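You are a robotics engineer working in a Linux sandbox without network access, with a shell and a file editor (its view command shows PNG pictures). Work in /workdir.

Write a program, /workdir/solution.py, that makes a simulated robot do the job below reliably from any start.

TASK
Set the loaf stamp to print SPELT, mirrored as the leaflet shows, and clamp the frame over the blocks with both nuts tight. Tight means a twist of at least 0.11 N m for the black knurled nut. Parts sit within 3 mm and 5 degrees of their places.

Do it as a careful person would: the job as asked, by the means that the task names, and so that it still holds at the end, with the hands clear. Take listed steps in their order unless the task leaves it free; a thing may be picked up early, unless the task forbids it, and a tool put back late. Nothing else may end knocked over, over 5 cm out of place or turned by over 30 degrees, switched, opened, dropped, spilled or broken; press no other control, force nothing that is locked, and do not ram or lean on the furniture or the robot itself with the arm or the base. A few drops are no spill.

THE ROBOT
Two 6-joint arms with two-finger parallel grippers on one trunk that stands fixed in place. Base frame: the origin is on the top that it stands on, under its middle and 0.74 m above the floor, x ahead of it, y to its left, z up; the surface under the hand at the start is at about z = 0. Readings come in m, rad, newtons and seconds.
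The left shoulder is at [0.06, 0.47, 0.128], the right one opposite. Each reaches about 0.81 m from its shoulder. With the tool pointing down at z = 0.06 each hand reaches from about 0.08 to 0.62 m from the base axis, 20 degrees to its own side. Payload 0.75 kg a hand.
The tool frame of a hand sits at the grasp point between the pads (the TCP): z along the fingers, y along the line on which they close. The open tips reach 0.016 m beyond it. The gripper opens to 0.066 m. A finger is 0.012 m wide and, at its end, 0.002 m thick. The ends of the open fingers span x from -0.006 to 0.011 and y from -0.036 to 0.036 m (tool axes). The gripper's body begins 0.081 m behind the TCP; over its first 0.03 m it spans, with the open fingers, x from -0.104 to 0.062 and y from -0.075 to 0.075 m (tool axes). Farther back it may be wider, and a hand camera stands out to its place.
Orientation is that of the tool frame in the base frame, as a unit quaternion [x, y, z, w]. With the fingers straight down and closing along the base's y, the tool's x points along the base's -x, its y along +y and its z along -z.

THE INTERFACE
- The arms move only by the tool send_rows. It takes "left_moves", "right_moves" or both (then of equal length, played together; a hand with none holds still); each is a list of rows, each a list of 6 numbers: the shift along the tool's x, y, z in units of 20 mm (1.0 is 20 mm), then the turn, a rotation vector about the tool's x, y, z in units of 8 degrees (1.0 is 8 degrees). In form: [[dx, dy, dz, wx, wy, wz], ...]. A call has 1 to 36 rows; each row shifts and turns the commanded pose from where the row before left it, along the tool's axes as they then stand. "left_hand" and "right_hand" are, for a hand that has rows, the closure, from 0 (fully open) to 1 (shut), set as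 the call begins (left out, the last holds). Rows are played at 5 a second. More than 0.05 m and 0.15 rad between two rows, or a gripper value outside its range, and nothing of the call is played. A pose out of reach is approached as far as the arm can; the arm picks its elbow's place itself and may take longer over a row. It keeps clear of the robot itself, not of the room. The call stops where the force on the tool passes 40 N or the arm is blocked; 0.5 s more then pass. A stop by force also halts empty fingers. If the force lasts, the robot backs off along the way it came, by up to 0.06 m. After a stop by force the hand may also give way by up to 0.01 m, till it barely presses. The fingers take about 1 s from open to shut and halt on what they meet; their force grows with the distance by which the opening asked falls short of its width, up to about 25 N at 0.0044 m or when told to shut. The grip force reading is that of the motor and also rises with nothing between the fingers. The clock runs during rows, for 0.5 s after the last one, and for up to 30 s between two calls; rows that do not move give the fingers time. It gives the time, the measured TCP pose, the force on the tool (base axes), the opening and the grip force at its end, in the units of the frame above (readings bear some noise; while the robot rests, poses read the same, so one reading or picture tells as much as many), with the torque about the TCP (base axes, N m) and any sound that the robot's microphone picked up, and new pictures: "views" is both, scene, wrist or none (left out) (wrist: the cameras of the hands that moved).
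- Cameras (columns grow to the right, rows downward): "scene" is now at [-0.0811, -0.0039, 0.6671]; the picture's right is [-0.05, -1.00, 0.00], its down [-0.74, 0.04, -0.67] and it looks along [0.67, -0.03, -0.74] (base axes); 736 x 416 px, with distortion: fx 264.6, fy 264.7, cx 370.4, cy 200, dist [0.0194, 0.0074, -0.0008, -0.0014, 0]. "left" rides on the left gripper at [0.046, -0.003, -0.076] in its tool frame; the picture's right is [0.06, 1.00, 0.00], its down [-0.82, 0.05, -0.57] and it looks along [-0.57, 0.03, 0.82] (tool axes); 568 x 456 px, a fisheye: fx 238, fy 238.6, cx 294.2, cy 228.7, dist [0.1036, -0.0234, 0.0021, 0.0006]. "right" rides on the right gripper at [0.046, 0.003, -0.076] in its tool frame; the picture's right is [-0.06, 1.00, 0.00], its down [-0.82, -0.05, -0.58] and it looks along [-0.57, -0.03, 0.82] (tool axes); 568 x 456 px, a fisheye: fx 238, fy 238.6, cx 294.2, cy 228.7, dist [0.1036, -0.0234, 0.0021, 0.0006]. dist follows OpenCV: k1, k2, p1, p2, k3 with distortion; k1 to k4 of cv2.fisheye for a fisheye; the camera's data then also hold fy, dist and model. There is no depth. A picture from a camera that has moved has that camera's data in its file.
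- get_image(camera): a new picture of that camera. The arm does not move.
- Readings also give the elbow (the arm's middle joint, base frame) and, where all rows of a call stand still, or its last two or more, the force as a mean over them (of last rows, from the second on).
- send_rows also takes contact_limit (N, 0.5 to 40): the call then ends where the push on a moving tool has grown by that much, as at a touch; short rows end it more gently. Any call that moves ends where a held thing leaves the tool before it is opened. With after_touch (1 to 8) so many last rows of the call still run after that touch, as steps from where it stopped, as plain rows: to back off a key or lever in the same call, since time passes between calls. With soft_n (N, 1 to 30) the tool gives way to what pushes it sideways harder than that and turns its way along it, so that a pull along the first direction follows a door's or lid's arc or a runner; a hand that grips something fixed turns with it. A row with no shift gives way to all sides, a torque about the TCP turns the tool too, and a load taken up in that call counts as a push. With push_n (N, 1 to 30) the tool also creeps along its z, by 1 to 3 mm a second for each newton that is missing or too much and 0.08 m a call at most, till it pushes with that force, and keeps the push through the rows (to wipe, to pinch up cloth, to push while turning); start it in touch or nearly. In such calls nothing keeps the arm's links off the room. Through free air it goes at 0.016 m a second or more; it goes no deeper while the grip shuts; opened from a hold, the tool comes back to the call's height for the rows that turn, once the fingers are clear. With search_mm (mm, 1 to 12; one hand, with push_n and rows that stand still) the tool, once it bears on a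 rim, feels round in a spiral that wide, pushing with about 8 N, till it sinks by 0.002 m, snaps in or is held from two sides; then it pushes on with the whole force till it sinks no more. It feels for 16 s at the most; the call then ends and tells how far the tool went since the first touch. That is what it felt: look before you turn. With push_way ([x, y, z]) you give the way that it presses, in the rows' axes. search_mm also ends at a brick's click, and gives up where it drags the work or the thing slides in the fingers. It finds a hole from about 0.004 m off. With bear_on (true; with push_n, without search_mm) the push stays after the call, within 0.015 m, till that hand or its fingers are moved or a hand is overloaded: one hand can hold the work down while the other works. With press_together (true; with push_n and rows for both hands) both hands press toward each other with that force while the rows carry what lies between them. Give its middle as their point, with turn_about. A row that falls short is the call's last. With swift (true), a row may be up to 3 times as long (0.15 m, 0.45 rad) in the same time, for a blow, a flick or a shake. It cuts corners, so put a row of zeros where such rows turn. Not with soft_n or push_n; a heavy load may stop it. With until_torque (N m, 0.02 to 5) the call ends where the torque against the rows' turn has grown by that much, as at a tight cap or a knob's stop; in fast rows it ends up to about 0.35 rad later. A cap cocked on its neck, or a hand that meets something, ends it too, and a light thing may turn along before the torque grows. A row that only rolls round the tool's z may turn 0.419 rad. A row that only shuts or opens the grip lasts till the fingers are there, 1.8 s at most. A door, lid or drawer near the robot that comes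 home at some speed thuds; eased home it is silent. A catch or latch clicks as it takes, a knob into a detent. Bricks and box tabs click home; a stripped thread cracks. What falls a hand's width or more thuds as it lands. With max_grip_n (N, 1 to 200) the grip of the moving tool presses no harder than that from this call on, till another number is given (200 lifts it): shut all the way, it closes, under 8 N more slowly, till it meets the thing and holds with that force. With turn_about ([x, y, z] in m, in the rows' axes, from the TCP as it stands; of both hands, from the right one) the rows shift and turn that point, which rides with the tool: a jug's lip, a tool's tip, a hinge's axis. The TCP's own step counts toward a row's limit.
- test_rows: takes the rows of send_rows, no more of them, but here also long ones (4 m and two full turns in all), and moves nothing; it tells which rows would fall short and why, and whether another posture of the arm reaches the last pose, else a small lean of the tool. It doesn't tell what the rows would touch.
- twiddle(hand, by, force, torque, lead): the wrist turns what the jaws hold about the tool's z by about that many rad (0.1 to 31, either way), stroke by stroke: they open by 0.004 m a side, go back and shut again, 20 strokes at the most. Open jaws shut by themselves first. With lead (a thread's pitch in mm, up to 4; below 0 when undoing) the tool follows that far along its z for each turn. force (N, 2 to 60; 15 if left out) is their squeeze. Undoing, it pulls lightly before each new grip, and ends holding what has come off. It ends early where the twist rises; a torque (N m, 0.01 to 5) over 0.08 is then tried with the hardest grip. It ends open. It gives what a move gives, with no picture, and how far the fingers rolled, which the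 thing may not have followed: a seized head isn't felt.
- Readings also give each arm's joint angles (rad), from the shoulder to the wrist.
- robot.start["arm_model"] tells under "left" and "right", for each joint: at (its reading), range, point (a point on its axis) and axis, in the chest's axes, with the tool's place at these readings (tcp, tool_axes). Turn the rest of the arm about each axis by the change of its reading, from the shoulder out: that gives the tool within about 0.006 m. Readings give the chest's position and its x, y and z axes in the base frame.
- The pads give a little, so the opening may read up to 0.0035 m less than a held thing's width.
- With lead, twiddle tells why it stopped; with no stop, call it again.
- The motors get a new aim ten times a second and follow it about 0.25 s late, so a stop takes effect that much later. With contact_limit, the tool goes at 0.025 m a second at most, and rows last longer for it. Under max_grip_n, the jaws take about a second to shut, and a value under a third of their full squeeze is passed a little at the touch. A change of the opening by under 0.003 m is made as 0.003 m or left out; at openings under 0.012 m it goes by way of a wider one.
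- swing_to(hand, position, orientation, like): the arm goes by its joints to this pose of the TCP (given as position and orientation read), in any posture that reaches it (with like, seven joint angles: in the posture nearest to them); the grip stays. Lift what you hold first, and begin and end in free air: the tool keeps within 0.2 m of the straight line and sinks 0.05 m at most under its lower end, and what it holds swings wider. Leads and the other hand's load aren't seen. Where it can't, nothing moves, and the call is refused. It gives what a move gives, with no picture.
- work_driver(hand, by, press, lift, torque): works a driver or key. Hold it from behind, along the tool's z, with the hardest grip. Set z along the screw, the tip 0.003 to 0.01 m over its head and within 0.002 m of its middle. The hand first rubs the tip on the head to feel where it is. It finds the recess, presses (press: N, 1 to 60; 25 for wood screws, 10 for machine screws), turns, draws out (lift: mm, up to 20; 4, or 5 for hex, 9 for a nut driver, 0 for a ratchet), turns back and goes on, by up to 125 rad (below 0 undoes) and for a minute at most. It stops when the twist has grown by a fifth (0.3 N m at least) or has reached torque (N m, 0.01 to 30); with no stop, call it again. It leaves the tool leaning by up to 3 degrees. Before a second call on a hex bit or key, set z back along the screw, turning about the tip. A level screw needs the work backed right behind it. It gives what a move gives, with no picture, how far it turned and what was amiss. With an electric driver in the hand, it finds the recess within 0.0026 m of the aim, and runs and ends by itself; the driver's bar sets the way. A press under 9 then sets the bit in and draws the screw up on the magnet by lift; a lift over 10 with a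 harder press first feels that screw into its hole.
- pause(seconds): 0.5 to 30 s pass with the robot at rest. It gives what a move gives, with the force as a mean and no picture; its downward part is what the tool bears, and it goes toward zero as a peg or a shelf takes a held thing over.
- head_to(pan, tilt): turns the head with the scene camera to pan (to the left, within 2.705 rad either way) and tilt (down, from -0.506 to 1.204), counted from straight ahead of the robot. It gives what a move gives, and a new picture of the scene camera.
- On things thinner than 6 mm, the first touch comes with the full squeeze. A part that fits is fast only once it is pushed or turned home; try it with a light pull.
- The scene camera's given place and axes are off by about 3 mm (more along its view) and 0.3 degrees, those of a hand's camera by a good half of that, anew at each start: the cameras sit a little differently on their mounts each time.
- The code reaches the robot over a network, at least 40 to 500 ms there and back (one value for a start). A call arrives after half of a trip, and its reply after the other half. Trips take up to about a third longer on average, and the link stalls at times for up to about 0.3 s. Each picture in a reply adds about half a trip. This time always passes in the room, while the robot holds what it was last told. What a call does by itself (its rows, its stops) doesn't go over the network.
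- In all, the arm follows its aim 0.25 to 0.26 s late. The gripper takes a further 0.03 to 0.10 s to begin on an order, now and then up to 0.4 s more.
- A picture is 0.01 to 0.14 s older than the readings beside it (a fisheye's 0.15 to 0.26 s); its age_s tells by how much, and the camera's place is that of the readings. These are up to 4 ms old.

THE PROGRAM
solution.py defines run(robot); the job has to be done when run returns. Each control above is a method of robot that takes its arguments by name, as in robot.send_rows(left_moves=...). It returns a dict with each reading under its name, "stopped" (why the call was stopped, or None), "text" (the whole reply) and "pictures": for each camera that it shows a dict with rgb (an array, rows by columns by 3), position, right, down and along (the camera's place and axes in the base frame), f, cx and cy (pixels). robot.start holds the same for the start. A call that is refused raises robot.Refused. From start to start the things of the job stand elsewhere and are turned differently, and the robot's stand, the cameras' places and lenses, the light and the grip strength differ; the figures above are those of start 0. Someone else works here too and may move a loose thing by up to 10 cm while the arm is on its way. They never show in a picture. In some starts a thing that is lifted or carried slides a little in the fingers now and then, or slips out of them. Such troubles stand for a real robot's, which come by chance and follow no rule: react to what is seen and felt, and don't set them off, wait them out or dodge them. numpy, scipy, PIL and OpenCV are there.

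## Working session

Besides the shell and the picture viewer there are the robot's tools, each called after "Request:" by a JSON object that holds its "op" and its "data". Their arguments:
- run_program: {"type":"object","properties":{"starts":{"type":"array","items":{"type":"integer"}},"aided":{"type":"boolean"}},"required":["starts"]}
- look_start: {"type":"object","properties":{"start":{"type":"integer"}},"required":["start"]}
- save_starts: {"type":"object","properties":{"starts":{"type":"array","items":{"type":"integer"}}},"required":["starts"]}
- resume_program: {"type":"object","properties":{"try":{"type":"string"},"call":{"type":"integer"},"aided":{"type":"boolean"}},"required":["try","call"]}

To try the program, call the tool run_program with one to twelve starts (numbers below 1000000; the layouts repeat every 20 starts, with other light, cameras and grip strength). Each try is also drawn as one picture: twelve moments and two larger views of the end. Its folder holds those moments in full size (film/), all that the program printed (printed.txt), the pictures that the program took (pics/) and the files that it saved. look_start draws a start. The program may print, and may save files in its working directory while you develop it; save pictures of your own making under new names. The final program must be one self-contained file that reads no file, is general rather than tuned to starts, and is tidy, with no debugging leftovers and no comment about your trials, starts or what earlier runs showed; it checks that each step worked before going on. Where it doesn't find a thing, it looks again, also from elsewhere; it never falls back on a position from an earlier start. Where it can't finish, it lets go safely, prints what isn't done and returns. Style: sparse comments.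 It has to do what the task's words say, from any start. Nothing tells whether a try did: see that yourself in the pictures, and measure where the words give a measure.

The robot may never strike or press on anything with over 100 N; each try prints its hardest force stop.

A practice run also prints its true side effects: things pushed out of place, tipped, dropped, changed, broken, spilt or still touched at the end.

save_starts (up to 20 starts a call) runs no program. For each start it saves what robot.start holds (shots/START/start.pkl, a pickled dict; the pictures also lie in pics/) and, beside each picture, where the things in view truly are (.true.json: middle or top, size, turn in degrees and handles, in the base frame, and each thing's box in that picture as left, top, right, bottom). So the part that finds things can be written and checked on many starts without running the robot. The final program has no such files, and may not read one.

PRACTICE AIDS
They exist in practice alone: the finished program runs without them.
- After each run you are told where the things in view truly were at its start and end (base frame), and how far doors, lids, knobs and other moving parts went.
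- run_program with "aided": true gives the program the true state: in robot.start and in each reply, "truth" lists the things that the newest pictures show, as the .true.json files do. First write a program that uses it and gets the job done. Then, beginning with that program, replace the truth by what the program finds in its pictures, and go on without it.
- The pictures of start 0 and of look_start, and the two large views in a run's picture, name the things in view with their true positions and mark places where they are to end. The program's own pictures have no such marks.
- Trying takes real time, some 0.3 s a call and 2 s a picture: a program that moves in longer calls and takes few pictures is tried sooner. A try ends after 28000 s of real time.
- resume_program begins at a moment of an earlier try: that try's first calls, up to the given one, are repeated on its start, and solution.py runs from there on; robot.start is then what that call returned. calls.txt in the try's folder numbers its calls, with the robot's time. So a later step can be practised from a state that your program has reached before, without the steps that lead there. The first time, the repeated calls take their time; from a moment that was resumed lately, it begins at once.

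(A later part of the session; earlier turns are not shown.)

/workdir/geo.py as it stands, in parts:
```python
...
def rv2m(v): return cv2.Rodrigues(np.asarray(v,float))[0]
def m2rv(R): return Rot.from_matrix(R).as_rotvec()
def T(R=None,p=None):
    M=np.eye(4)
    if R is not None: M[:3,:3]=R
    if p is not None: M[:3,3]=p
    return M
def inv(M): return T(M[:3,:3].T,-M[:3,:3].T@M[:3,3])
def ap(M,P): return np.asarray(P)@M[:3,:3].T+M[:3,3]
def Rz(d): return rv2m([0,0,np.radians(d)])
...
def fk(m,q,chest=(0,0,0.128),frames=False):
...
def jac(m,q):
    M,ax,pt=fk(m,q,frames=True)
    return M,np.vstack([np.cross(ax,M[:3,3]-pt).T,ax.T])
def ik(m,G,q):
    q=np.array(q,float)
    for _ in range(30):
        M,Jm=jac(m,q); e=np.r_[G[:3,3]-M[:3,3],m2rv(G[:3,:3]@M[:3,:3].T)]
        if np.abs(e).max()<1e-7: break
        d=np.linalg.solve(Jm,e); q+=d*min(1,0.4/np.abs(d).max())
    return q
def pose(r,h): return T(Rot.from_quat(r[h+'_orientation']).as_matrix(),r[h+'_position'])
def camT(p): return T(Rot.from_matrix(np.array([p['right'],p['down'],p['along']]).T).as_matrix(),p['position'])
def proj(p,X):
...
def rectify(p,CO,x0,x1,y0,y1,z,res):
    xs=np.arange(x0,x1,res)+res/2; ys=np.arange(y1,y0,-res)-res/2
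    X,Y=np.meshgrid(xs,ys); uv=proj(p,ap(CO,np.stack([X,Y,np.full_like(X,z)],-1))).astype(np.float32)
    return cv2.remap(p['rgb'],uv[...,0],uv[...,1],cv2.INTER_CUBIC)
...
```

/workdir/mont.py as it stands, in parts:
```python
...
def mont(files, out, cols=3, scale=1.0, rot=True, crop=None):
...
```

```bash
cd /workdir; cat vis0.py; cat mont.py; cat ov.py; ls runs; ls runs/007_start3 runs/007_start3/pics | head -80
```

```text
from geo import *
def sample(img,uv):
    u=np.ascontiguousarray(uv.reshape(-1,uv.shape[-2],2) if uv.ndim>2 else uv[None],np.float32)
    o=cv2.remap(img,u,None,cv2.INTER_LINEAR,borderMode=cv2.BORDER_CONSTANT)
    return o.reshape(uv.shape[:-1]+img.shape[2:])
FINGER=np.array([[8,-1.5,21],[-3.5,-1.5,20],[-38,7,-48],[-22,6,-57],[-22,6,-70],[10,8,-76],[24,60,-70],[27,40,-45],[26.5,24,-42],[25,18,-38]])*1e-3
class View:
    def __init__(s,r,h):
        s.p=p=r['pictures'][h]; s.C=camT(p); s.mount=inv(pose(r,h))@s.C
        rgb=cv2.GaussianBlur(p['rgb'].astype(np.float32),(0,0),0.6)
        s.rgb=rgb; s.grey=rgb.mean(2); s.pale=rgb[...,2]*.6+rgb[...,1]*.4
        H,W=s.grey.shape; ok=np.zeros((H,W),np.uint8)
        cv2.circle(ok,(284,228),276,1,-1); ok[:3]=0;ok[-3:]=0;ok[:,:3]=0;ok[:,-3:]=0
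        CT=inv(s.mount); w=r[h+'_width']
        for sg in (-1,1):
            F=(FINGER+[0,w/2,0])*[1,sg,1]
            P=np.vstack([np.linspace(F[i],F[(i+1)%len(F)],8) for i in range(len(F))])
            cv2.fillPoly(ok,[proj(p,ap(CT,P)).round().astype(np.int32)],0)
        P=np.c_[np.full(30,-.021),np.linspace(-.3,.3,30)**3/.09,np.full(30,-.063)]
        cv2.fillPoly(ok,[np.vstack([proj(p,ap(CT,P)),[[W+50,H+50],[-50,H+50]]]).round().astype(np.int32)],0)
        s.ok=cv2.erode(ok,np.ones((9,9),np.uint8)).astype(np.float32)
def seg(a,b,bright,step,w=1.,kind=0):
    a,b=np.array(a,float),np.array(b,float); L=np.linalg.norm(b-a); n=max(2,int(round(L/step)))
    P=a+(b-a)*((np.arange(n)+.5)/n)[:,None]
    return np.c_[P,np.tile((b-a)/L,(n,1)),np.tile(bright,(n,1)),np.full(n,w),np.full(n,kind)]
def search(v,img,CO,E,R,thr=0.08):
    X=ap(CO,E[:,:3]); uv=proj(v.p,X)
    t=proj(v.p,ap(CO,E[:,:3]+1e-4*E[:,3:6]))-uv; t/=np.linalg.norm(t,axis=1,keepdims=True)+1e-12
    n=np.c_[-t[:,1],t[:,0]]; b=((proj(v.p,ap(CO,E[:,:3]+1e-4*E[:,6:9]))-uv)*n).sum(1); n*=np.where(b<0,-1,1)[:,None]
    k=np.arange(-R-1.5,R+1.6,.5); U=uv[:,None]+k[None,:,None]*n[:,None]
    I=sum(sample(img,U+o*t[:,None]) for o in (-1.2,0,1.2))/3; ok=sample(v.ok,U)>.99
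    g=(I[:,4:]-I[:,:-4]); k=k[2:-2]; ok=ok[:,4:]&ok[:,:-4]
    g=np.where((np.abs(E[:,6:9]).sum(1)==0)[:,None],np.abs(g),g)
    rel=g/((I[:,4:]+I[:,:-4])/2+5)
    peak=(g[:,1:-1]>=g[:,:-2])&(g[:,1:-1]>g[:,2:])&ok[:,1:-1]
    sc=np.where(peak,rel[:,1:-1],0)*np.exp(-.7*(k[1:-1]/R)**2); i=sc.argmax(1)+1; a=np.arange(len(E))
    d=k[i]+.25*(g[a,i-1]-g[a,i+1])/np.minimum(g[a,i-1]-2*g[a,i]+g[a,i+1],-1e-6)
    vis=(sample(v.ok,uv)>.99)&(X[:,2]>0.005)
    wt=np.clip(np.where(peak[a,i-1],rel[a,i],0)/thr-.3,0,1)*vis
    return uv+d[:,None]*n,n,wt,vis
def solve(v,CO,E,tg,n,wt,scale,prior=None):
    for _ in range(4):
        X=ap(CO,E[:,:3]); uv=proj(v.p,X); r=((tg-uv)*n).sum(1)
        G=np.stack([((proj(v.p,X+1e-5*e)-uv)*n).sum(1)/1e-5 for e in np.eye(3)],1)
        Jm=np.c_[G,np.cross(X,G)]; w=wt*E[:,9]/(1+(r/scale)**2)**2
        H=Jm.T@(Jm*w[:,None])+np.diag([1e4]*3+[1e2]*3)*prior; d=np.linalg.solve(H,Jm.T@(w*r))
        CO=T(rv2m(d[3:]),d[:3])@CO
    return CO,r
G0=dict(h=.030,pitch=.027,pw=.0245,pl=.039,ty0=-.042,ty1=-.031,tw=.007,hx=.14,hy=.045)
def stock_edges(eye,g,detail):
    E=[];hx,hy,h=g['hx'],g['hy'],g['h']
    for ax,sg in ((0,1),(0,-1),(1,1),(1,-1)):
        n=np.eye(3)[ax]*sg; t=np.eye(3)[1-ax]; c=n*(hx,hy)[ax]; L=(hy,hx)[ax]-.005
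        if (eye-c)@n<0: E.append(seg(c-t*L,c+t*L,n,.004))
        elif detail: E.append(seg(c-t*L,c+t*L,-n,.004,.3,2))
        if (eye-c)@n>0.01: E.append(seg(c-t*L-[0,0,h],c+t*L-[0,0,h],[0,0,-1],.004,.3 if not detail else .02,3))
    tri=np.array([[-g['tw'],g['ty0'],0],[g['tw'],g['ty0'],0],[0,g['ty1'],0]])
    for i in range(3):
        a,b=tri[i],tri[(i+1)%3]; E.append(seg(a*.85+b*.15,a*.15+b*.85,tri.mean(0)-(a+b)/2,.0012,1,4))
    if detail:
        for k in range(-3,4):
            x,a,b=k*g['pitch'],g['pw']/2,g['pl']/2
            for sg in (-1,1):
                E.append(seg([x+sg*a,-b+.002,0],[x+sg*a,b-.002,0],[sg,0,0],.003,1,5 if (eye[0]-x-sg*a)*sg<0 else 6))
                E.append(seg([x-a+.002,sg*b,0],[x+a-.002,sg*b,0],[0,sg,0],.003,1,7 if (eye[1]-sg*b)*sg<0 else 8))
    return np.vstack(E)
def board_edges(c=(0,.005,-.03)):
    E=[]
    for ax,sg in ((0,1),(0,-1),(1,1),(1,-1)):
        n=np.eye(3)[ax]*sg; t=np.eye(3)[1-ax]; m=c+n*(.42,.17)[ax]; L=(.17,.42)[ax]-.005
        E.append(seg(m-t*L,m+t*L,-n,.015,1,1))
    return np.vstack(E)
def fit_stock(v,CO,g=G0,radii=(30,20,12,8,4,2.5,2),detail=True):
    for R in radii:
        E=stock_edges(inv(CO)[:3,3],g,detail and R<3)
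        tg,n,wt,vis=search(v,v.grey,CO,E,R,.5 if R>3 else .1)
        if R>3 :
            B=board_edges(); o=search(v,v.pale,CO,B,R,.3)
            E=np.vstack([E,B]);tg,n,wt,vis=[np.concatenate(z) for z in zip((tg,n,wt,vis),o)]
        CO,r=solve(v,CO,E,tg,n,wt,R*.5 if R>3 else .7,1.)
    return CO,E,tg,n,wt,r
import sys, cv2, numpy as np
def mont(files, out, cols=3, scale=1.0, rot=True, crop=None):
    ims=[]
    for f in files:
        im=cv2.imread(f) if isinstance(f,str) else f
        if rot and (not isinstance(f,str) or 'scene' not in f): im=cv2.rotate(im,cv2.ROTATE_180)
        if crop: im=im[crop[1]:crop[3],crop[0]:crop[2]]
        im=cv2.resize(im,None,fx=scale,fy=scale,interpolation=cv2.INTER_CUBIC if scale>1 else cv2.INTER_AREA)
        if isinstance(f,str): cv2.putText(im,f.split('/')[-1][:-4],(4,14),0,0.5,(0,255,255),1)
        ims.append(im)
    h=max(i.shape[0] for i in ims); w=max(i.shape[1] for i in ims)
    rows=(len(ims)+cols-1)//cols
    M=np.zeros((rows*h,cols*w,3),np.uint8)
    for k,i in enumerate(ims): M[k//cols*h:k//cols*h+i.shape[0],k%cols*w:k%cols*w+i.shape[1]]=i
    cv2.imwrite(out,M)
if __name__=='__main__':
    mont(sys.argv[4:],sys.argv[1],int(sys.argv[2]),float(sys.argv[3]))
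from geo import *
from mont import mont
def draw(p,CO,segs,col=(0,255,0),im=None,sc=1):
    if im is None: im=cv2.resize(p['rgb'],None,fx=sc,fy=sc,interpolation=cv2.INTER_CUBIC)
    for a,b in segs:
        P=np.linspace(a,b,20); X=ap(CO,P); X=X[X[:,2]>0.005]
        if len(X)<2: continue
        uv=(proj(p,X)+.5)*sc-.5
        cv2.polylines(im,[np.round(uv*16).astype(np.int32)],False,col,1,cv2.LINE_AA,4)
    return im
def rect(x0,x1,y0,y1,z):
    c=[(x0,y0,z),(x1,y0,z),(x1,y1,z),(x0,y1,z)]
    return [(c[i],c[(i+1)%4]) for i in range(4)]
if __name__=='__main__':
    ims=[]
    for s,y in ((3,.07),(9,.07),(15,-.03)):
        st,log=pickle.load(open(f'runs/005_start{s}/out.pkl','rb'))
        L=[l for l in log if l['tag']=='stock']
        for l in (L[0],L[8],L[19+8]):
            p=l['r']['pictures'][l['h']]
            CO=inv(camT(p))@T(Rz(-90),[.365,y,.042])
            ims.append(draw(p,CO,rect(-.14,.14,-.045,.045,0)+rect(-.42,.42,-.165,.175,-.03))[...,::-1].copy())
    mont(ims,'pics/a.png',3,1)
002_start1
003_start0
004_start3
004_start9
005_start15
005_start3
005_start9
006_start15
006_start3
007_start0
007_start11
007_start15
007_start3
runs/007_start3:
calls.txt
film
film.png
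out.pkl
pics
printed.txt
solution.py

runs/007_start3/pics:
000_left.json
000_left.png
000_right.json
000_right.png
000_scene.json
000_scene.png
004_scene.json
004_scene.png
005_left.json
005_left.png
006_left.json
006_left.png
008_left.json
008_left.png
009_left.json
009_left.png
011_left.json
011_left.png
014_left.json
014_left.png
015_left.json
015_left.png
017_left.json
017_left.png
018_left.json
018_left.png
021_left.json
021_left.png
023_left.json
023_left.png
024_left.json
024_left.png
026_left.json
026_left.png
029_left.json
029_left.png
030_left.json
030_left.png
032_left.json
032_left.png
033_left.json
033_left.png
036_left.json
036_left.png
037_left.json
037_left.png
039_left.json
039_left.png
040_left.json
040_left.png
043_left.json
043_left.png
045_left.json
045_left.png
046_left.json
046_left.png
048_left.json
048_left.png
049_left.json
049_left.png
051_left.json
051_left.png
055_right.json
055_right.png
056_right.json
056_right.png
057_right.json
057_right.png
059_right.json
059_right.png
```

```bash
cd /workdir; cat > v1.py <<'E'
from geo import *
from mont import mont
st,log=pickle.load(open('runs/007_start3/out.pkl','rb'))
for i,l in enumerate(log):
    if l['r'].get('pictures'): print(i,l['h'],l['tag'], np.round(l['r'][l['h']+'_position'],3) if l['h']!='scene' else '')
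for t in log[2]['r']['truth']: print({k:v for k,v in t.items() if k not in('box',)})
E
python3 v1.py; python3 mont.py pics/a.png 1 2 runs/007_start3/pics/004_scene.png
```

```text
2 scene scene 
3 left stock [0.359 0.072 0.144]
4 left wheat-ear block [0.38  0.239 0.103]
5 left wheat-ear block [0.395 0.242 0.101]
6 left wheat-ear block [0.425 0.215 0.102]
7 left wheat-ear block [0.398 0.239 0.092]
9 left letter-p block [0.291 0.269 0.108]
10 left letter-p block [0.306 0.271 0.102]
11 left letter-p block [0.336 0.244 0.102]
12 left letter-p block [0.31  0.268 0.097]
14 left letter-e block [0.418 0.316 0.113]
15 left letter-e block [0.438 0.314 0.102]
16 left letter-e block [0.467 0.288 0.102]
17 left letter-e block [0.44  0.314 0.092]
19 left letter-o block [0.29  0.335 0.108]
20 left letter-o block [0.305 0.335 0.102]
21 left letter-o block [0.335 0.308 0.101]
22 left letter-o block [0.309 0.333 0.099]
24 left letter-t block [0.377 0.364 0.111]
25 left letter-t block [0.398 0.363 0.101]
26 left letter-t block [0.429 0.336 0.102]
27 left letter-t block [0.402 0.361 0.094]
29 left frame [0.487 0.201 0.074]
30 left frame [0.488 0.2   0.073]
31 left frame [0.478 0.121 0.074]
32 left frame [0.488 0.239 0.057]
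33 left frame [0.488 0.201 0.072]
34 left frame [0.468 0.152 0.074]
37 right stock [ 0.36  -0.062  0.141]
38 right letter-l block [ 0.291 -0.129  0.102]
39 right letter-l block [ 0.308 -0.133  0.103]
40 right letter-l block [ 0.336 -0.103  0.103]
41 right letter-l block [ 0.311 -0.129  0.093]
43 right letter-y block [ 0.368 -0.131  0.113]
44 right letter-y block [ 0.388 -0.131  0.104]
45 right letter-y block [ 0.416 -0.102  0.103]
46 right letter-y block [ 0.389 -0.13   0.089]
48 right wheat-ear block [ 0.298 -0.24   0.107]
49 right wheat-ear block [ 0.315 -0.243  0.103]
50 right wheat-ear block [ 0.344 -0.215  0.103]
51 right wheat-ear block [ 0.317 -0.241  0.098]
53 right letter-s block [ 0.394 -0.295  0.114]
54 right letter-s block [ 0.413 -0.294  0.103]
55 right letter-s block [ 0.444 -0.268  0.104]
56 right letter-s block [ 0.417 -0.293  0.094]
58 right nut [ 0.36  -0.187  0.097]
59 right nut [ 0.324 -0.184  0.089]
60 right nut [ 0.36  -0.145  0.096]
61 right nut [ 0.361 -0.212  0.087]
{'name': 'walnut stamp stock', 'centre': [0.365, 0.07, 0.038], 'size': [0.28, 0.09, 0.052], 'yaw': -90.0, 'tilt': 0, 'foot_top_z': [0.012, 0.064]}
{'name': 'letter-p block', 'centre': [0.31, 0.27, 0.031], 'size': [0.024, 0.038, 0.038], 'yaw': -90.0, 'tilt': 0, 'foot_top_z': [0.012, 0.05]}
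{'name': 'wheat-ear block', 'centre': [0.398, 0.241, 0.031], 'size': [0.024, 0.038, 0.038], 'yaw': 85.0, 'tilt': 0, 'foot_top_z': [0.012, 0.05]}
{'name': 'letter-t block', 'centre': [0.404, 0.363, 0.03], 'size': [0.024, 0.038, 0.037], 'yaw': 76.0, 'tilt': 0, 'foot_top_z': [0.012, 0.049]}
{'name': 'letter-l block', 'centre': [0.31, -0.13, 0.03], 'size': [0.024, 0.038, 0.037], 'yaw': -88.0, 'tilt': 0, 'foot_top_z': [0.012, 0.049]}
{'name': 'wheat-ear block', 'centre': [0.318, -0.242, 0.031], 'size': [0.024, 0.038, 0.038], 'yaw': 170.0, 'tilt': 0, 'foot_top_z': [0.012, 0.05]}
{'name': 'letter-s block', 'centre': [0.418, -0.295, 0.031], 'size': [0.024, 0.038, 0.038], 'yaw': -25.0, 'tilt': 0, 'foot_top_z': [0.012, 0.05]}
{'name': 'letter-e block', 'centre': [0.441, 0.315, 0.03], 'size': [0.024, 0.038, 0.037], 'yaw': 84.0, 'tilt': 0, 'foot_top_z': [0.012, 0.049]}
{'name': 'keeper frame', 'centre': [0.49, 0.136, 0.016], 'size': [0.266, 0.054, 0.008], 'yaw': 96.0, 'tilt': 0, 'foot_top_z': [0.012, 0.02]}
{'name': 'black knurled nut', 'centre': [0.363, -0.185, 0.019], 'size': [0.027, 0.027, 0.013], 'yaw': 114.0, 'tilt': 0, 'foot_top_z': [0.012, 0.025]}
{'name': 'black knurled nut', 'centre': [0.518, -0.273, 0.019], 'size': [0.027, 0.027, 0.013], 'yaw': -9.0, 'tilt': 0, 'foot_top_z': [0.012, 0.025]}
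{'name': 'letter-o block', 'centre': [0.31, 0.335, 0.031], 'size': [0.024, 0.038, 0.037], 'yaw': -93.0, 'tilt': 0, 'foot_top_z': [0.012, 0.049]}
{'name': 'letter-y block', 'centre': [0.39, -0.13, 0.031], 'size': [0.024, 0.038, 0.038], 'yaw': -94.0, 'tilt': 0, 'foot_top_z': [0.012, 0.05]}
{'name': 'loaf stamp board', 'centre': [0.37, 0.07, 0.006], 'size': [0.84, 0.34, 0.012], 'yaw': -90.0, 'tilt': 0, 'foot_top_z': [0.0, 0.012]}
{'name': 'napkin', 'centre': [0.548, -0.566, 0.026], 'corners': [[0.467, -0.635, 0.035], [0.609, -0.662, 0.004], [0.69, -0.5, 0.003], [0.48, -0.483, 0.011]], 'top_z': 0.079, 'own_corners': [[0.475, -0.494, 0.001], [0.531, -0.617, 0.001], [0.5, -0.658, 0.01], [0.69, -0.5, 0.003]], 'lies_open': 0.23}
{'name': 'loaf stamp leaflet', 'centre': [0.645, -0.17, 0.133], 'size': [0.42, 0.193, 0.265], 'yaw': -90.0, 'tilt': 0, 'foot_top_z': [0.0, 0.265]}
```

View /workdir/pics/a.png

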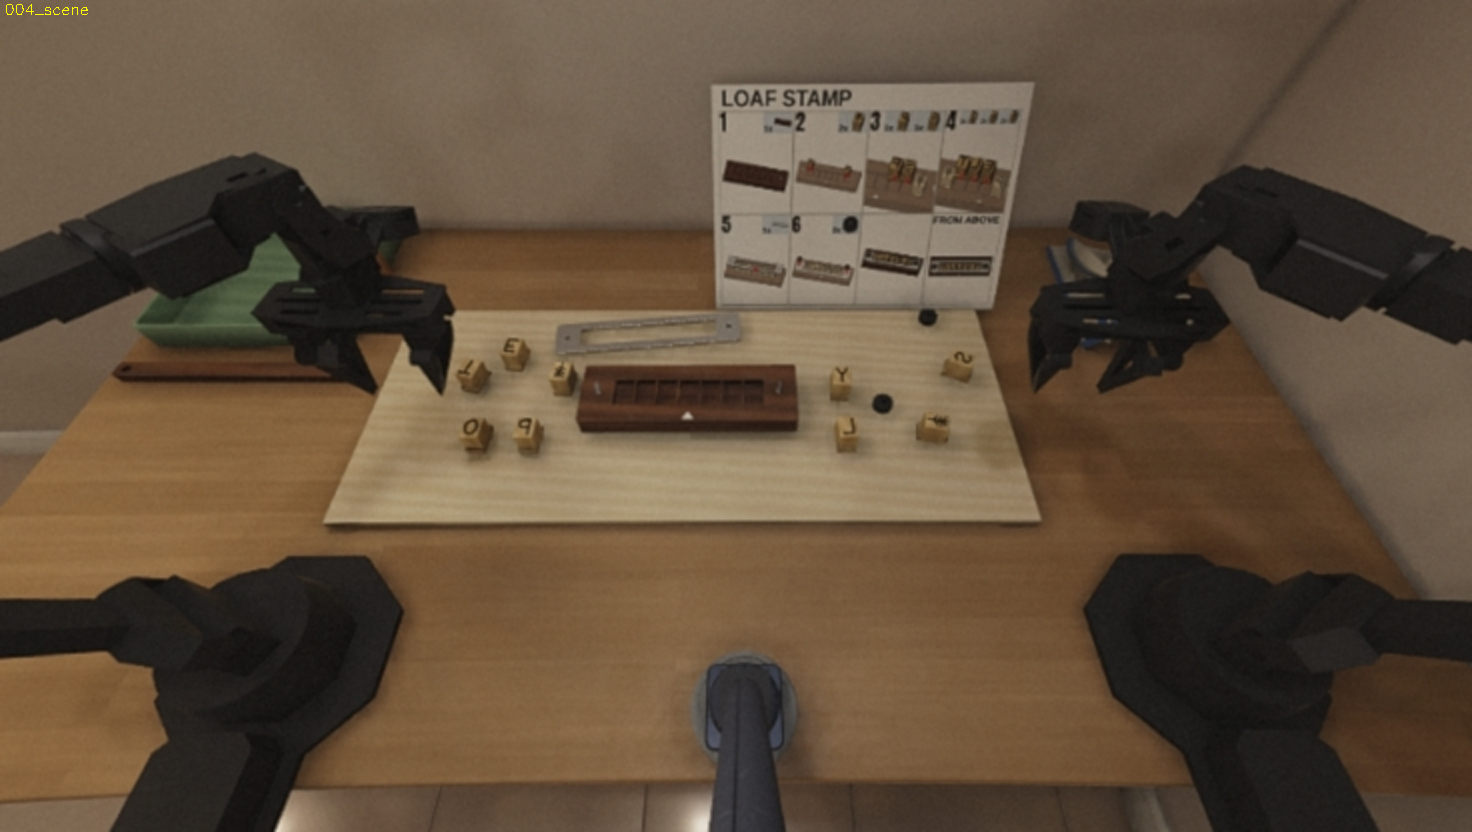

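```bash
cd /workdir; cat > v1.py <<'E'
from geo import *
from mont import mont
st,log=pickle.load(open('runs/007_start3/out.pkl','rb'))
ims=[log[i]['r']['pictures'][log[i]['h']]['rgb'][...,::-1].copy() for i in (4,5,6,7,9,10)]
mont(ims,'pics/a.png',3,1)
E
python3 v1.py
```

```text
(no output)
```

View /workdir/pics/a.png

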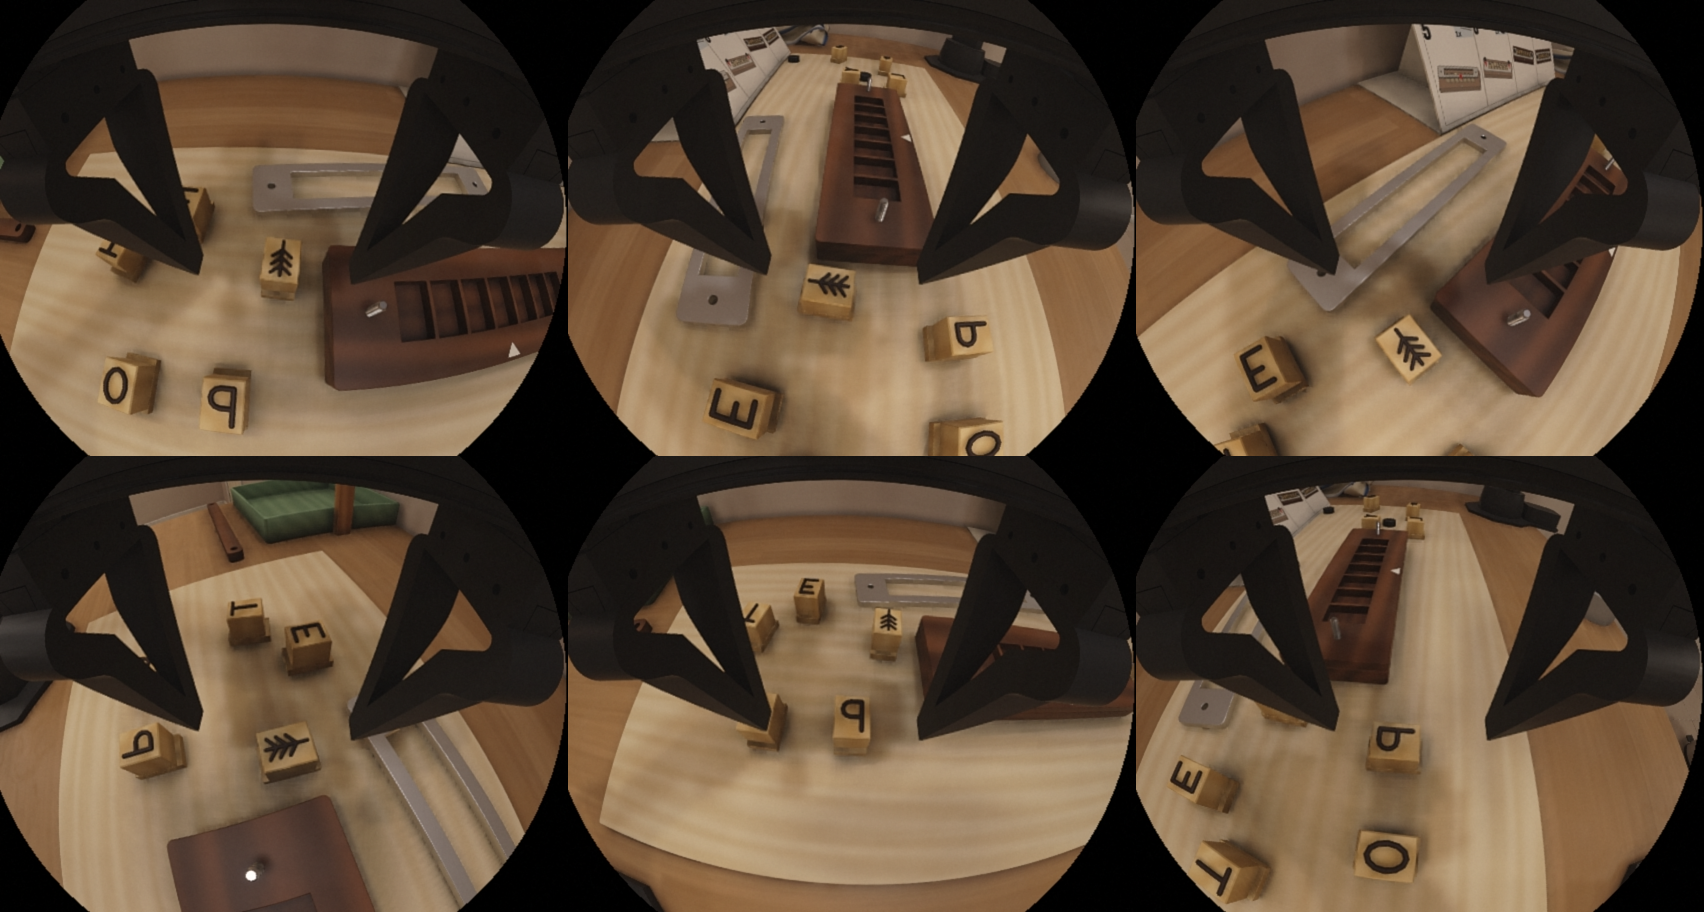

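```bash
cd /workdir; cat > v1.py <<'E'
from geo import *
from mont import mont
def crop(l,c,S=60,k=3.3):
    p=l['r']['pictures'][l['h']]
    u=proj(p,ap(inv(camT(p)),np.array(c)))
    im=cv2.getRectSubPix(p['rgb'],(2*S,2*S),(float(u[0]),float(u[1])))
    im=(255*(im/255.)**.7).astype(np.uint8)
    return cv2.resize(im,None,fx=k,fy=k,interpolation=cv2.INTER_CUBIC)[...,::-1].copy()
ims=[]
for s in (11,15,0):
    st,log=pickle.load(open(f'runs/007_start{s}/out.pkl','rb'))
    L=[l for l in log if 't' in l]
    print(s,len(L),L[0]['t'])
    ims+=[crop(l,l['t']['centre']) for l in L[1:5]]
mont(ims,'pics/a.png',4,1)
E
python3 v1.py
```

```text
11 7 {'name': 'letter-t block', 'centre': [0.58, 0.231, 0.017], 'size': [0.024, 0.038, 0.037], 'yaw': -98.0, 'tilt': 100, 'foot_top_z': [-0.005, 0.039]}
15 7 {'name': 'letter-e block', 'centre': [0.569, 0.217, 0.012], 'size': [0.024, 0.038, 0.037], 'yaw': -152.0, 'tilt': 90, 'foot_top_z': [0.0, 0.024]}
0 8 {'name': 'wheat-ear block', 'centre': [0.557, 0.279, 0.025], 'size': [0.024, 0.038, 0.038], 'yaw': 88.0, 'tilt': 26, 'foot_top_z': [-0.001, 0.05]}
```

View /workdir/pics/a.png

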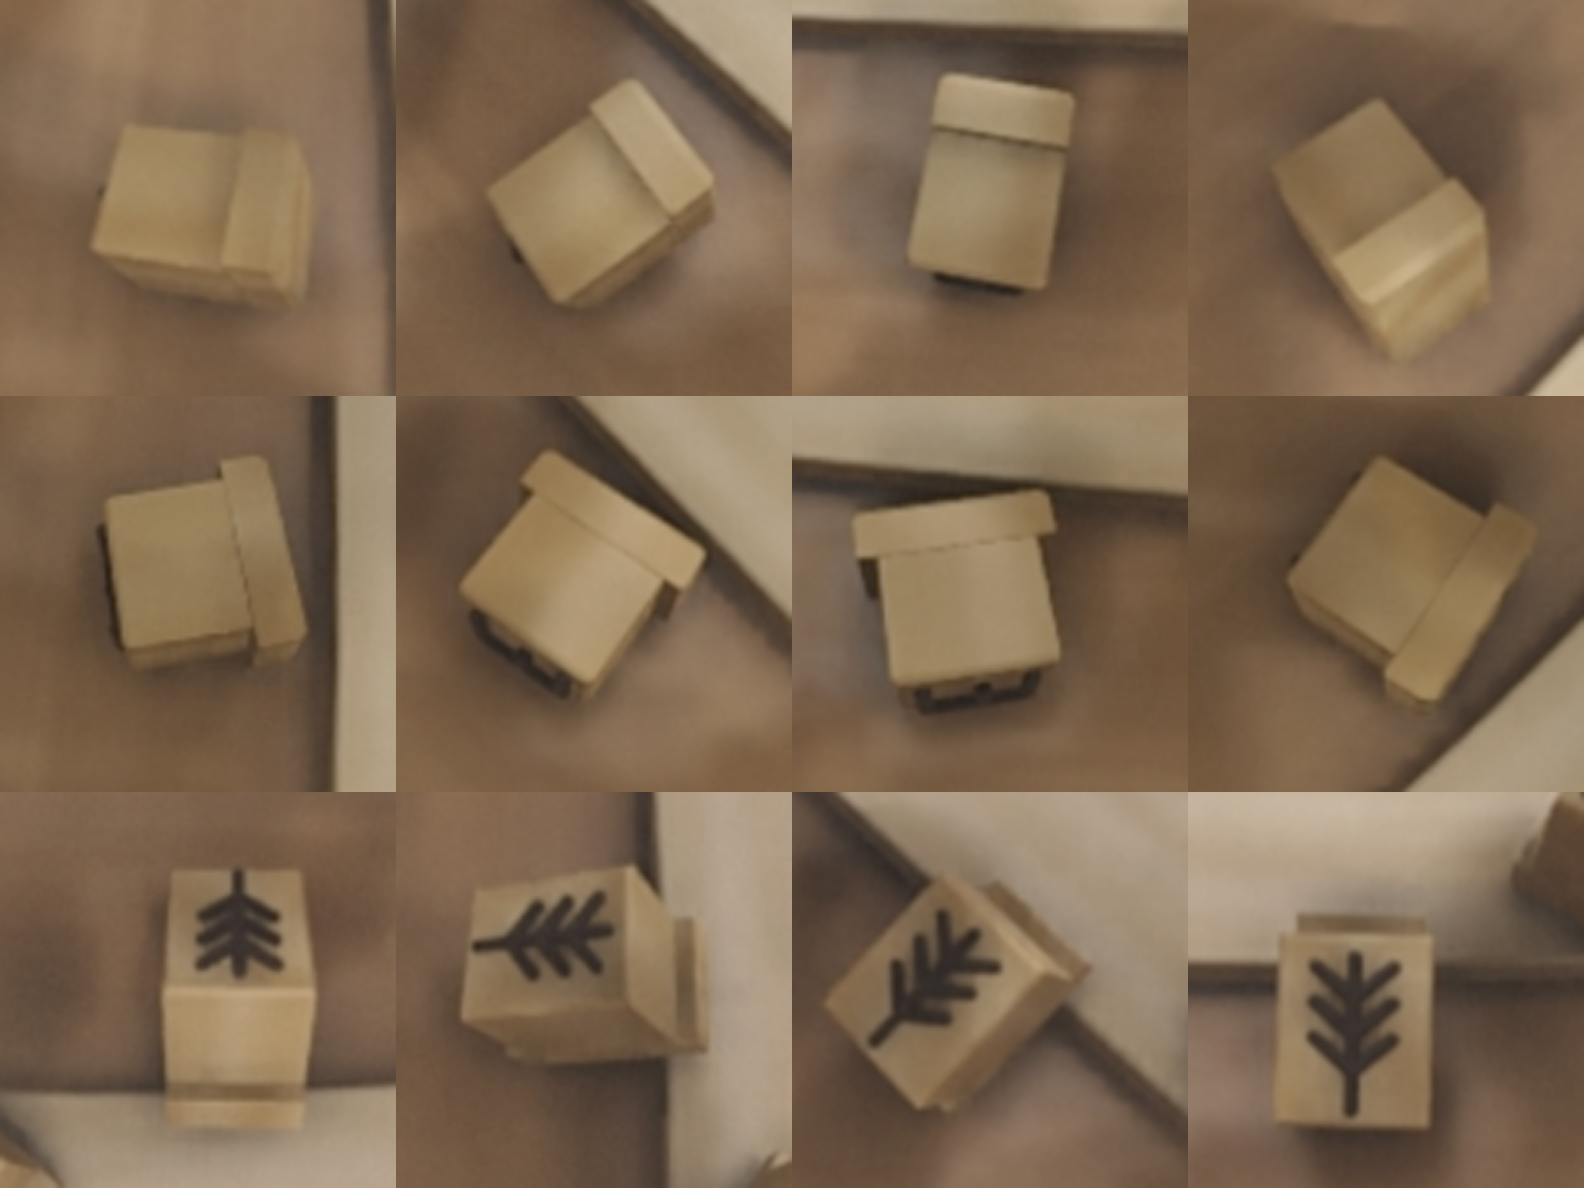

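```bash
cd /workdir; cat t2.py; cat t3.py; cat fr.py; cat fing.py
```

```text
from vis0 import *
from ov import *
np.set_printoptions(precision=2,suppress=True,linewidth=170)
g=dict(G0); g.update(pitch=.028,pw=.025,pl=.039,ty0=-.0422,ty1=-.0318,tw=.0072)
data=[]
for s,y in ((3,.07),(9,.07),(15,-.03)):
    st,log=pickle.load(open(f'runs/005_start{s}/out.pkl','rb'))
    for l in log:
        if l['tag']!='stock': continue
        v=View(l['r'],l['h']); W=T(Rz(-90),[.365,y,.042]); CO=inv(v.C)@W
        CO,E,tg,n,wt,r=fit_stock(v,CO,g)
        data.append([s,l,v,CO,W,st])
keys=['pitch','pw','pl','ty0','ty1','tw','hy','hb']
g['hb']=.03
for it in range(3):
    Hs=np.zeros((len(keys),)*2);bs=np.zeros(len(keys)); stats={}
    for d in data:
        v,CO=d[2],d[3]; eye=inv(CO)[:3,3]
        mk=lambda g:np.vstack([stock_edges(eye,g,True),board_edges((0,.005,-g['hb']))])
        E=mk(g); nb=(E[:,10]==1); E[nb,9]=.3
        tg,n,wt,vis=search(v,v.grey,CO,E,2,.1); o=search(v,v.pale,CO,E[nb],3,.3); tg[nb],n[nb],wt[nb]=o[:3]
        CO,r=solve(v,CO,E,tg,n,wt,.7,1.); d[3]=CO
        X=ap(CO,E[:,:3]); uv=proj(v.p,X); r=((tg-uv)*n).sum(1)
        G=np.stack([((proj(v.p,X+1e-5*e)-uv)*n).sum(1)/1e-5 for e in np.eye(3)],1); Jm=np.c_[G,np.cross(X,G)]
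        K=[]
        for k in keys:
            g2=dict(g); g2[k]+=1e-6; E2=mk(g2)
            K.append(((proj(v.p,ap(CO,E2[:,:3]))-uv)*n).sum(1)/1e-6 if len(E2)==len(E) else np.zeros(len(E)))
        K=np.array(K).T; w=wt*E[:,9]/(1+(r/.7)**2)**2
        A=Jm.T@(Jm*w[:,None]); B=Jm.T@(K*w[:,None]); Hs+=K.T@(K*w[:,None])-B.T@np.linalg.solve(A,B); bs+=K.T@(w*r)-B.T@np.linalg.solve(A,Jm.T@(w*r))
        for k in range(9):
            stats.setdefault(k,[]).extend(r[(E[:,10]==k)&(wt>.5)&(abs(r)<2)])
    dl=np.linalg.solve(Hs+1e-3*np.eye(len(keys)),bs)
    for k,x in zip(keys,dl): g[k]+=x
    print({k:round(x*1e3,2) for k,x in g.items()})
print({k:(len(x),round(np.mean(x),2),round(np.std(x),2)) for k,x in stats.items() if len(x)})
out=[]
for s,l,v,CO,W,st in data:
    W=W.copy(); W[2,3]=.012+g['hb']
    true=W@inv(CO)@inv(v.mount); rd=pose(l['r'],l['h'])
    q=np.array(l['r'][l['h']+'_joint angles'])[J]; m=st['arm_model'][l['h']]
    dq=ik(m,true,q)-ik(m,rd,q)
    out.append((s,l['h'],m,q,rd,true,l['cmd']))
    if s!=9: print(s,l['h'][0],rd[:3,3],((true[:3,3]-rd[:3,3])*1e3).round(1),np.degrees(m2rv(true[:3,:3]@rd[:3,:3].T)),(dq*1e3).round(0))
pickle.dump(out,open('hid.pkl','wb'))
from geo import *
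from scipy.optimize import least_squares
np.set_printoptions(precision=2,suppress=True,linewidth=170)
D=pickle.load(open('hid.pkl','rb'))
for s in (3,9,15):
  for h in ('left','right'):
    d=[x for x in D if x[0]==s and x[1]==h]; m=d[0][2]
    Q=[ik(m,x[4],x[3]) for x in d]
    def res(x):
        r=[]
        for q,o in zip(Q,d):
            M=fk(m,q+x[:6])@T(rv2m(x[9:12]),x[6:9]); r.append(np.r_[(o[5][:3,3]-M[:3,3]-x[12:15])*1e3,m2rv(o[5][:3,:3]@M[:3,:3].T)*200])
        return np.array(r)
    o=least_squares(lambda x:np.r_[res(x).ravel(),x[:6]/.1,x[6:9]/.01,x[9:12]/.005,x[12:]/.05],np.zeros(15),loss='soft_l1',f_scale=.5)
    r=res(o.x); print(s,h,'dq',o.x[:6]*1e3,'mount',o.x[6:12]*1e3,'dz',o.x[12:]*1e3,'res',1.48*np.median(abs(r),0))
    if s==3 and h=='right': print(np.c_[r,[x[6][:3,3]*1e3-x[4][:3,3]*1e3 for x in d]])
from geo import *
np.set_printoptions(precision=1,suppress=True,linewidth=170)
def qread(m,r,h):
    q=np.array(r[h+'_joint angles'])[J]; M,Jm=jac(m,q); P=pose(r,h)
    W=np.r_[[1/1e-4]*3,[1/7e-4]*3]; e=np.r_[P[:3,3]-M[:3,3],m2rv(P[:3,:3]@M[:3,:3].T)]
    A=np.vstack([Jm*W[:,None],np.eye(6)/6e-4]); return q+np.linalg.lstsq(A,np.r_[e*W,np.zeros(6)],rcond=None)[0]
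for s in (3,15):
  st,log=pickle.load(open(f'runs/006_start{s}/out.pkl','rb'))
  for h in ('left','right'):
    m=st['arm_model'][h]; L=[l for l in log if l['h']==h]
    X={k:[] for k in('near','more','wait')}
    for i,l in enumerate(L):
        q=qread(m,l['r'],h); _,ax,pt=fk(m,q,frames=True)
        if l['tag']=='near': sg=np.sign(l['qs'][-1]-l['qs'][0])
        if l['tag']!='far': X[l['tag']].append(np.r_[(l['qs'][-1]-q)*1e3,sg,np.hypot(*(pt[4]-pt[1])[:2])*1e3,np.hypot(*(pt[4]-pt[2])[:2])*1e3])
    print(s,h)
    for k,x in X.items():
        x=np.array(x); print(' ',k,' | '.join('%.1f(%.1f) %.1f(%.1f)'%(x[x[:,6+j]>0,j].mean(),x[x[:,6+j]>0,j].std(),x[x[:,6+j]<0,j].mean(),x[x[:,6+j]<0,j].std()) for j in range(6)))
    if s==3 and h=='left':
        x=np.array(X['near']); print(x[np.lexsort((x[:,12],x[:,7]))])
st,log=pickle.load(open(f'runs/006_start3/out.pkl','rb'));h='left';m=st['arm_model'][h]; L=[l for l in log if l['h']==h]
for i in range(0,len(L),4):
    a,b,c=L[i+1:i+4]; sg=np.sign(b['qs'][-1]-b['qs'][0])
    qa,qb,qc=[qread(m,x['r'],h) for x in (a,b,c)]
    print('resp',(qb-qa)*sg*1e3,'creep',(qc-qb)*sg*1e3,' cmd dp',(fk(m,b['qs'][-1])-fk(m,b['qs'][0]))[:3,3]*1e3,'got',(pose(b['r'],h)-pose(a['r'],h))[:3,3]*1e3,(pose(c['r'],h)-pose(b['r'],h))[:3,3]*1e3)
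from ov import *
from scipy.optimize import least_squares
np.set_printoptions(precision=2,suppress=True,linewidth=170)
st,log=pickle.load(open(f'runs/005_start3/out.pkl','rb'))
L=[l for l in log if l['tag']=='fing']
g=lambda im:(np.clip(im/255.,0,1)**0.55*255).astype(np.uint8)
# hand-picked silhouette corners (picture px) at two openings, left camera, triangulated through the opening
s=1.15
pts={ # name: (open 66 left finger, open 30 left finger, open66 right finger, open30 right finger)
'A':((249,198),(1602-1306,199),(425,209),(1686-1306,205)),
'B':((251,223),(1603-1306,222),(419,232),(1681-1306,227)),
'C':((187,420),(1548-1306,437),(470,440),(1721-1306,445)),
'D':((158,436),(1535-1306,450),(495,448),(1738-1306,452)),
'E':((149,468),(1528-1306,486),(504,479),(1741-1306,491)),
'F':((88,249),(1497-1306,243),(556,268),(1788-1306,263)),
'G':((45,237),(1415-1306,238),(620,266),(1868-1306,262)),
}
p=L[0]['r']['pictures']['left']; TC=inv(pose(L[0]['r'],'left'))@camT(p); CT=inv(TC)
for k,v in pts.items():
    uv=(np.array(v)+.5)/s-.5
    def res(x): return (proj(p,ap(CT,[[x[0],sg*(x[1]+w/2),x[2]] for sg,w in ((-1,.066),(-1,.03),(1,.066),(1,.03))]))-uv).ravel()
    o=least_squares(res,[0,0.001,-0.02],x_scale=.01); print(k,o.x*1e3,o.fun)
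print(TC)
```

```bash
cd /workdir; cat > cal3.py <<'E'
from vis0 import *
from scipy.optimize import least_squares
def qread(m,r,h):
    q=np.array(r[h+'_joint angles'])[J]; M,Jm=jac(m,q); P=pose(r,h)
    W=np.r_[[1/1e-4]*3,[1/7e-4]*3]; e=np.r_[P[:3,3]-M[:3,3],m2rv(P[:3,:3]@M[:3,:3].T)]
    A=np.vstack([Jm*W[:,None],np.eye(6)/6e-4]); return q+np.linalg.lstsq(A,np.r_[e*W,np.zeros(6)],rcond=None)[0]
def calib(s):
    D=pickle.load(open('hid.pkl','rb')); out={}
    for h in ('left','right'):
        d=[x for x in D if x[0]==s and x[1]==h]; m=d[0][2]
        Q=[ik(m,x[4],x[3]) for x in d]
        def res(x):
            r=[]
            for q,o in zip(Q,d):
                M=fk(m,q+x[:6])@T(rv2m(x[9:12]),x[6:9]); r.append(np.r_[(o[5][:3,3]-M[:3,3]-x[12:15])*1e3,m2rv(o[5][:3,:3]@M[:3,:3].T)*200])
            return np.array(r)
        o=least_squares(lambda x:np.r_[res(x).ravel(),x[:6]/.1,x[6:9]/.01,x[9:12]/.005,x[12:]/.05],np.zeros(15),loss='soft_l1',f_scale=.5)
        out[h]=(m,o.x)
    return out
def truecam(cal,r,h):
    m,x=cal[h]; q=ik(m,pose(r,h),np.array(r[h+'_joint angles'])[J])
    return T(None,x[12:15])@fk(m,q+x[:6])@T(rv2m(x[9:12]),x[6:9])@inv(pose(r,h))@camT(r['pictures'][h])
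E
cat > v1.py <<'E'
from cal3 import *
from mont import mont
cal=calib(3)
st,log=pickle.load(open('runs/007_start3/out.pkl','rb'))
ims=[]
for i in (6,11,16,21,26,40,45,55,4,9,14,19,24,38,43,53):
    l=log[i]; h=l['h']; C=truecam(cal,l['r'],h); t=l['t']
    O=T(Rz(t['yaw']),[*t['centre'][:2],.047])
    im=rectify(l['r']['pictures'][h],inv(C)@O,-.02,.02,-.02,.02,0,.0002)
    ims.append((255*(im/255.)**.7).astype(np.uint8)[...,::-1].copy())
mont(ims,'pics/a.png',8,1,rot=False)
E
python3 v1.py
```

```text
(no output)
```

View /workdir/pics/a.png

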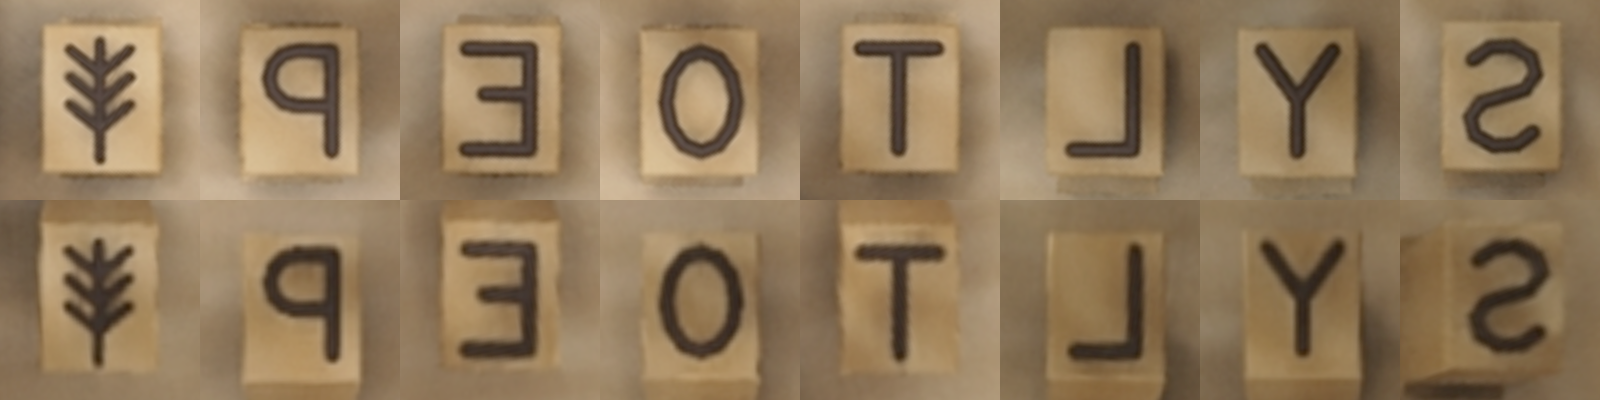

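```bash
cd /workdir; cat > v1.py <<'E'
from geo import *
from mont import mont
ims=[]
for s in range(20):
    st=pickle.load(open(f'shots/{s}/start.pkl','rb'))
    p=st['pictures']['scene']
    im=rectify(p,inv(camT(p))@T(Rz(-90),[0,0,.012]),-.7,.55,.15,.75,0,.003)
    im=im[...,::-1].copy(); cv2.putText(im,str(s),(5,20),0,.7,(0,255,255),2)
    ims.append(im)
mont(ims,'pics/a.png',4,1,rot=False)
E
python3 v1.py
```

```text
(no output)
```

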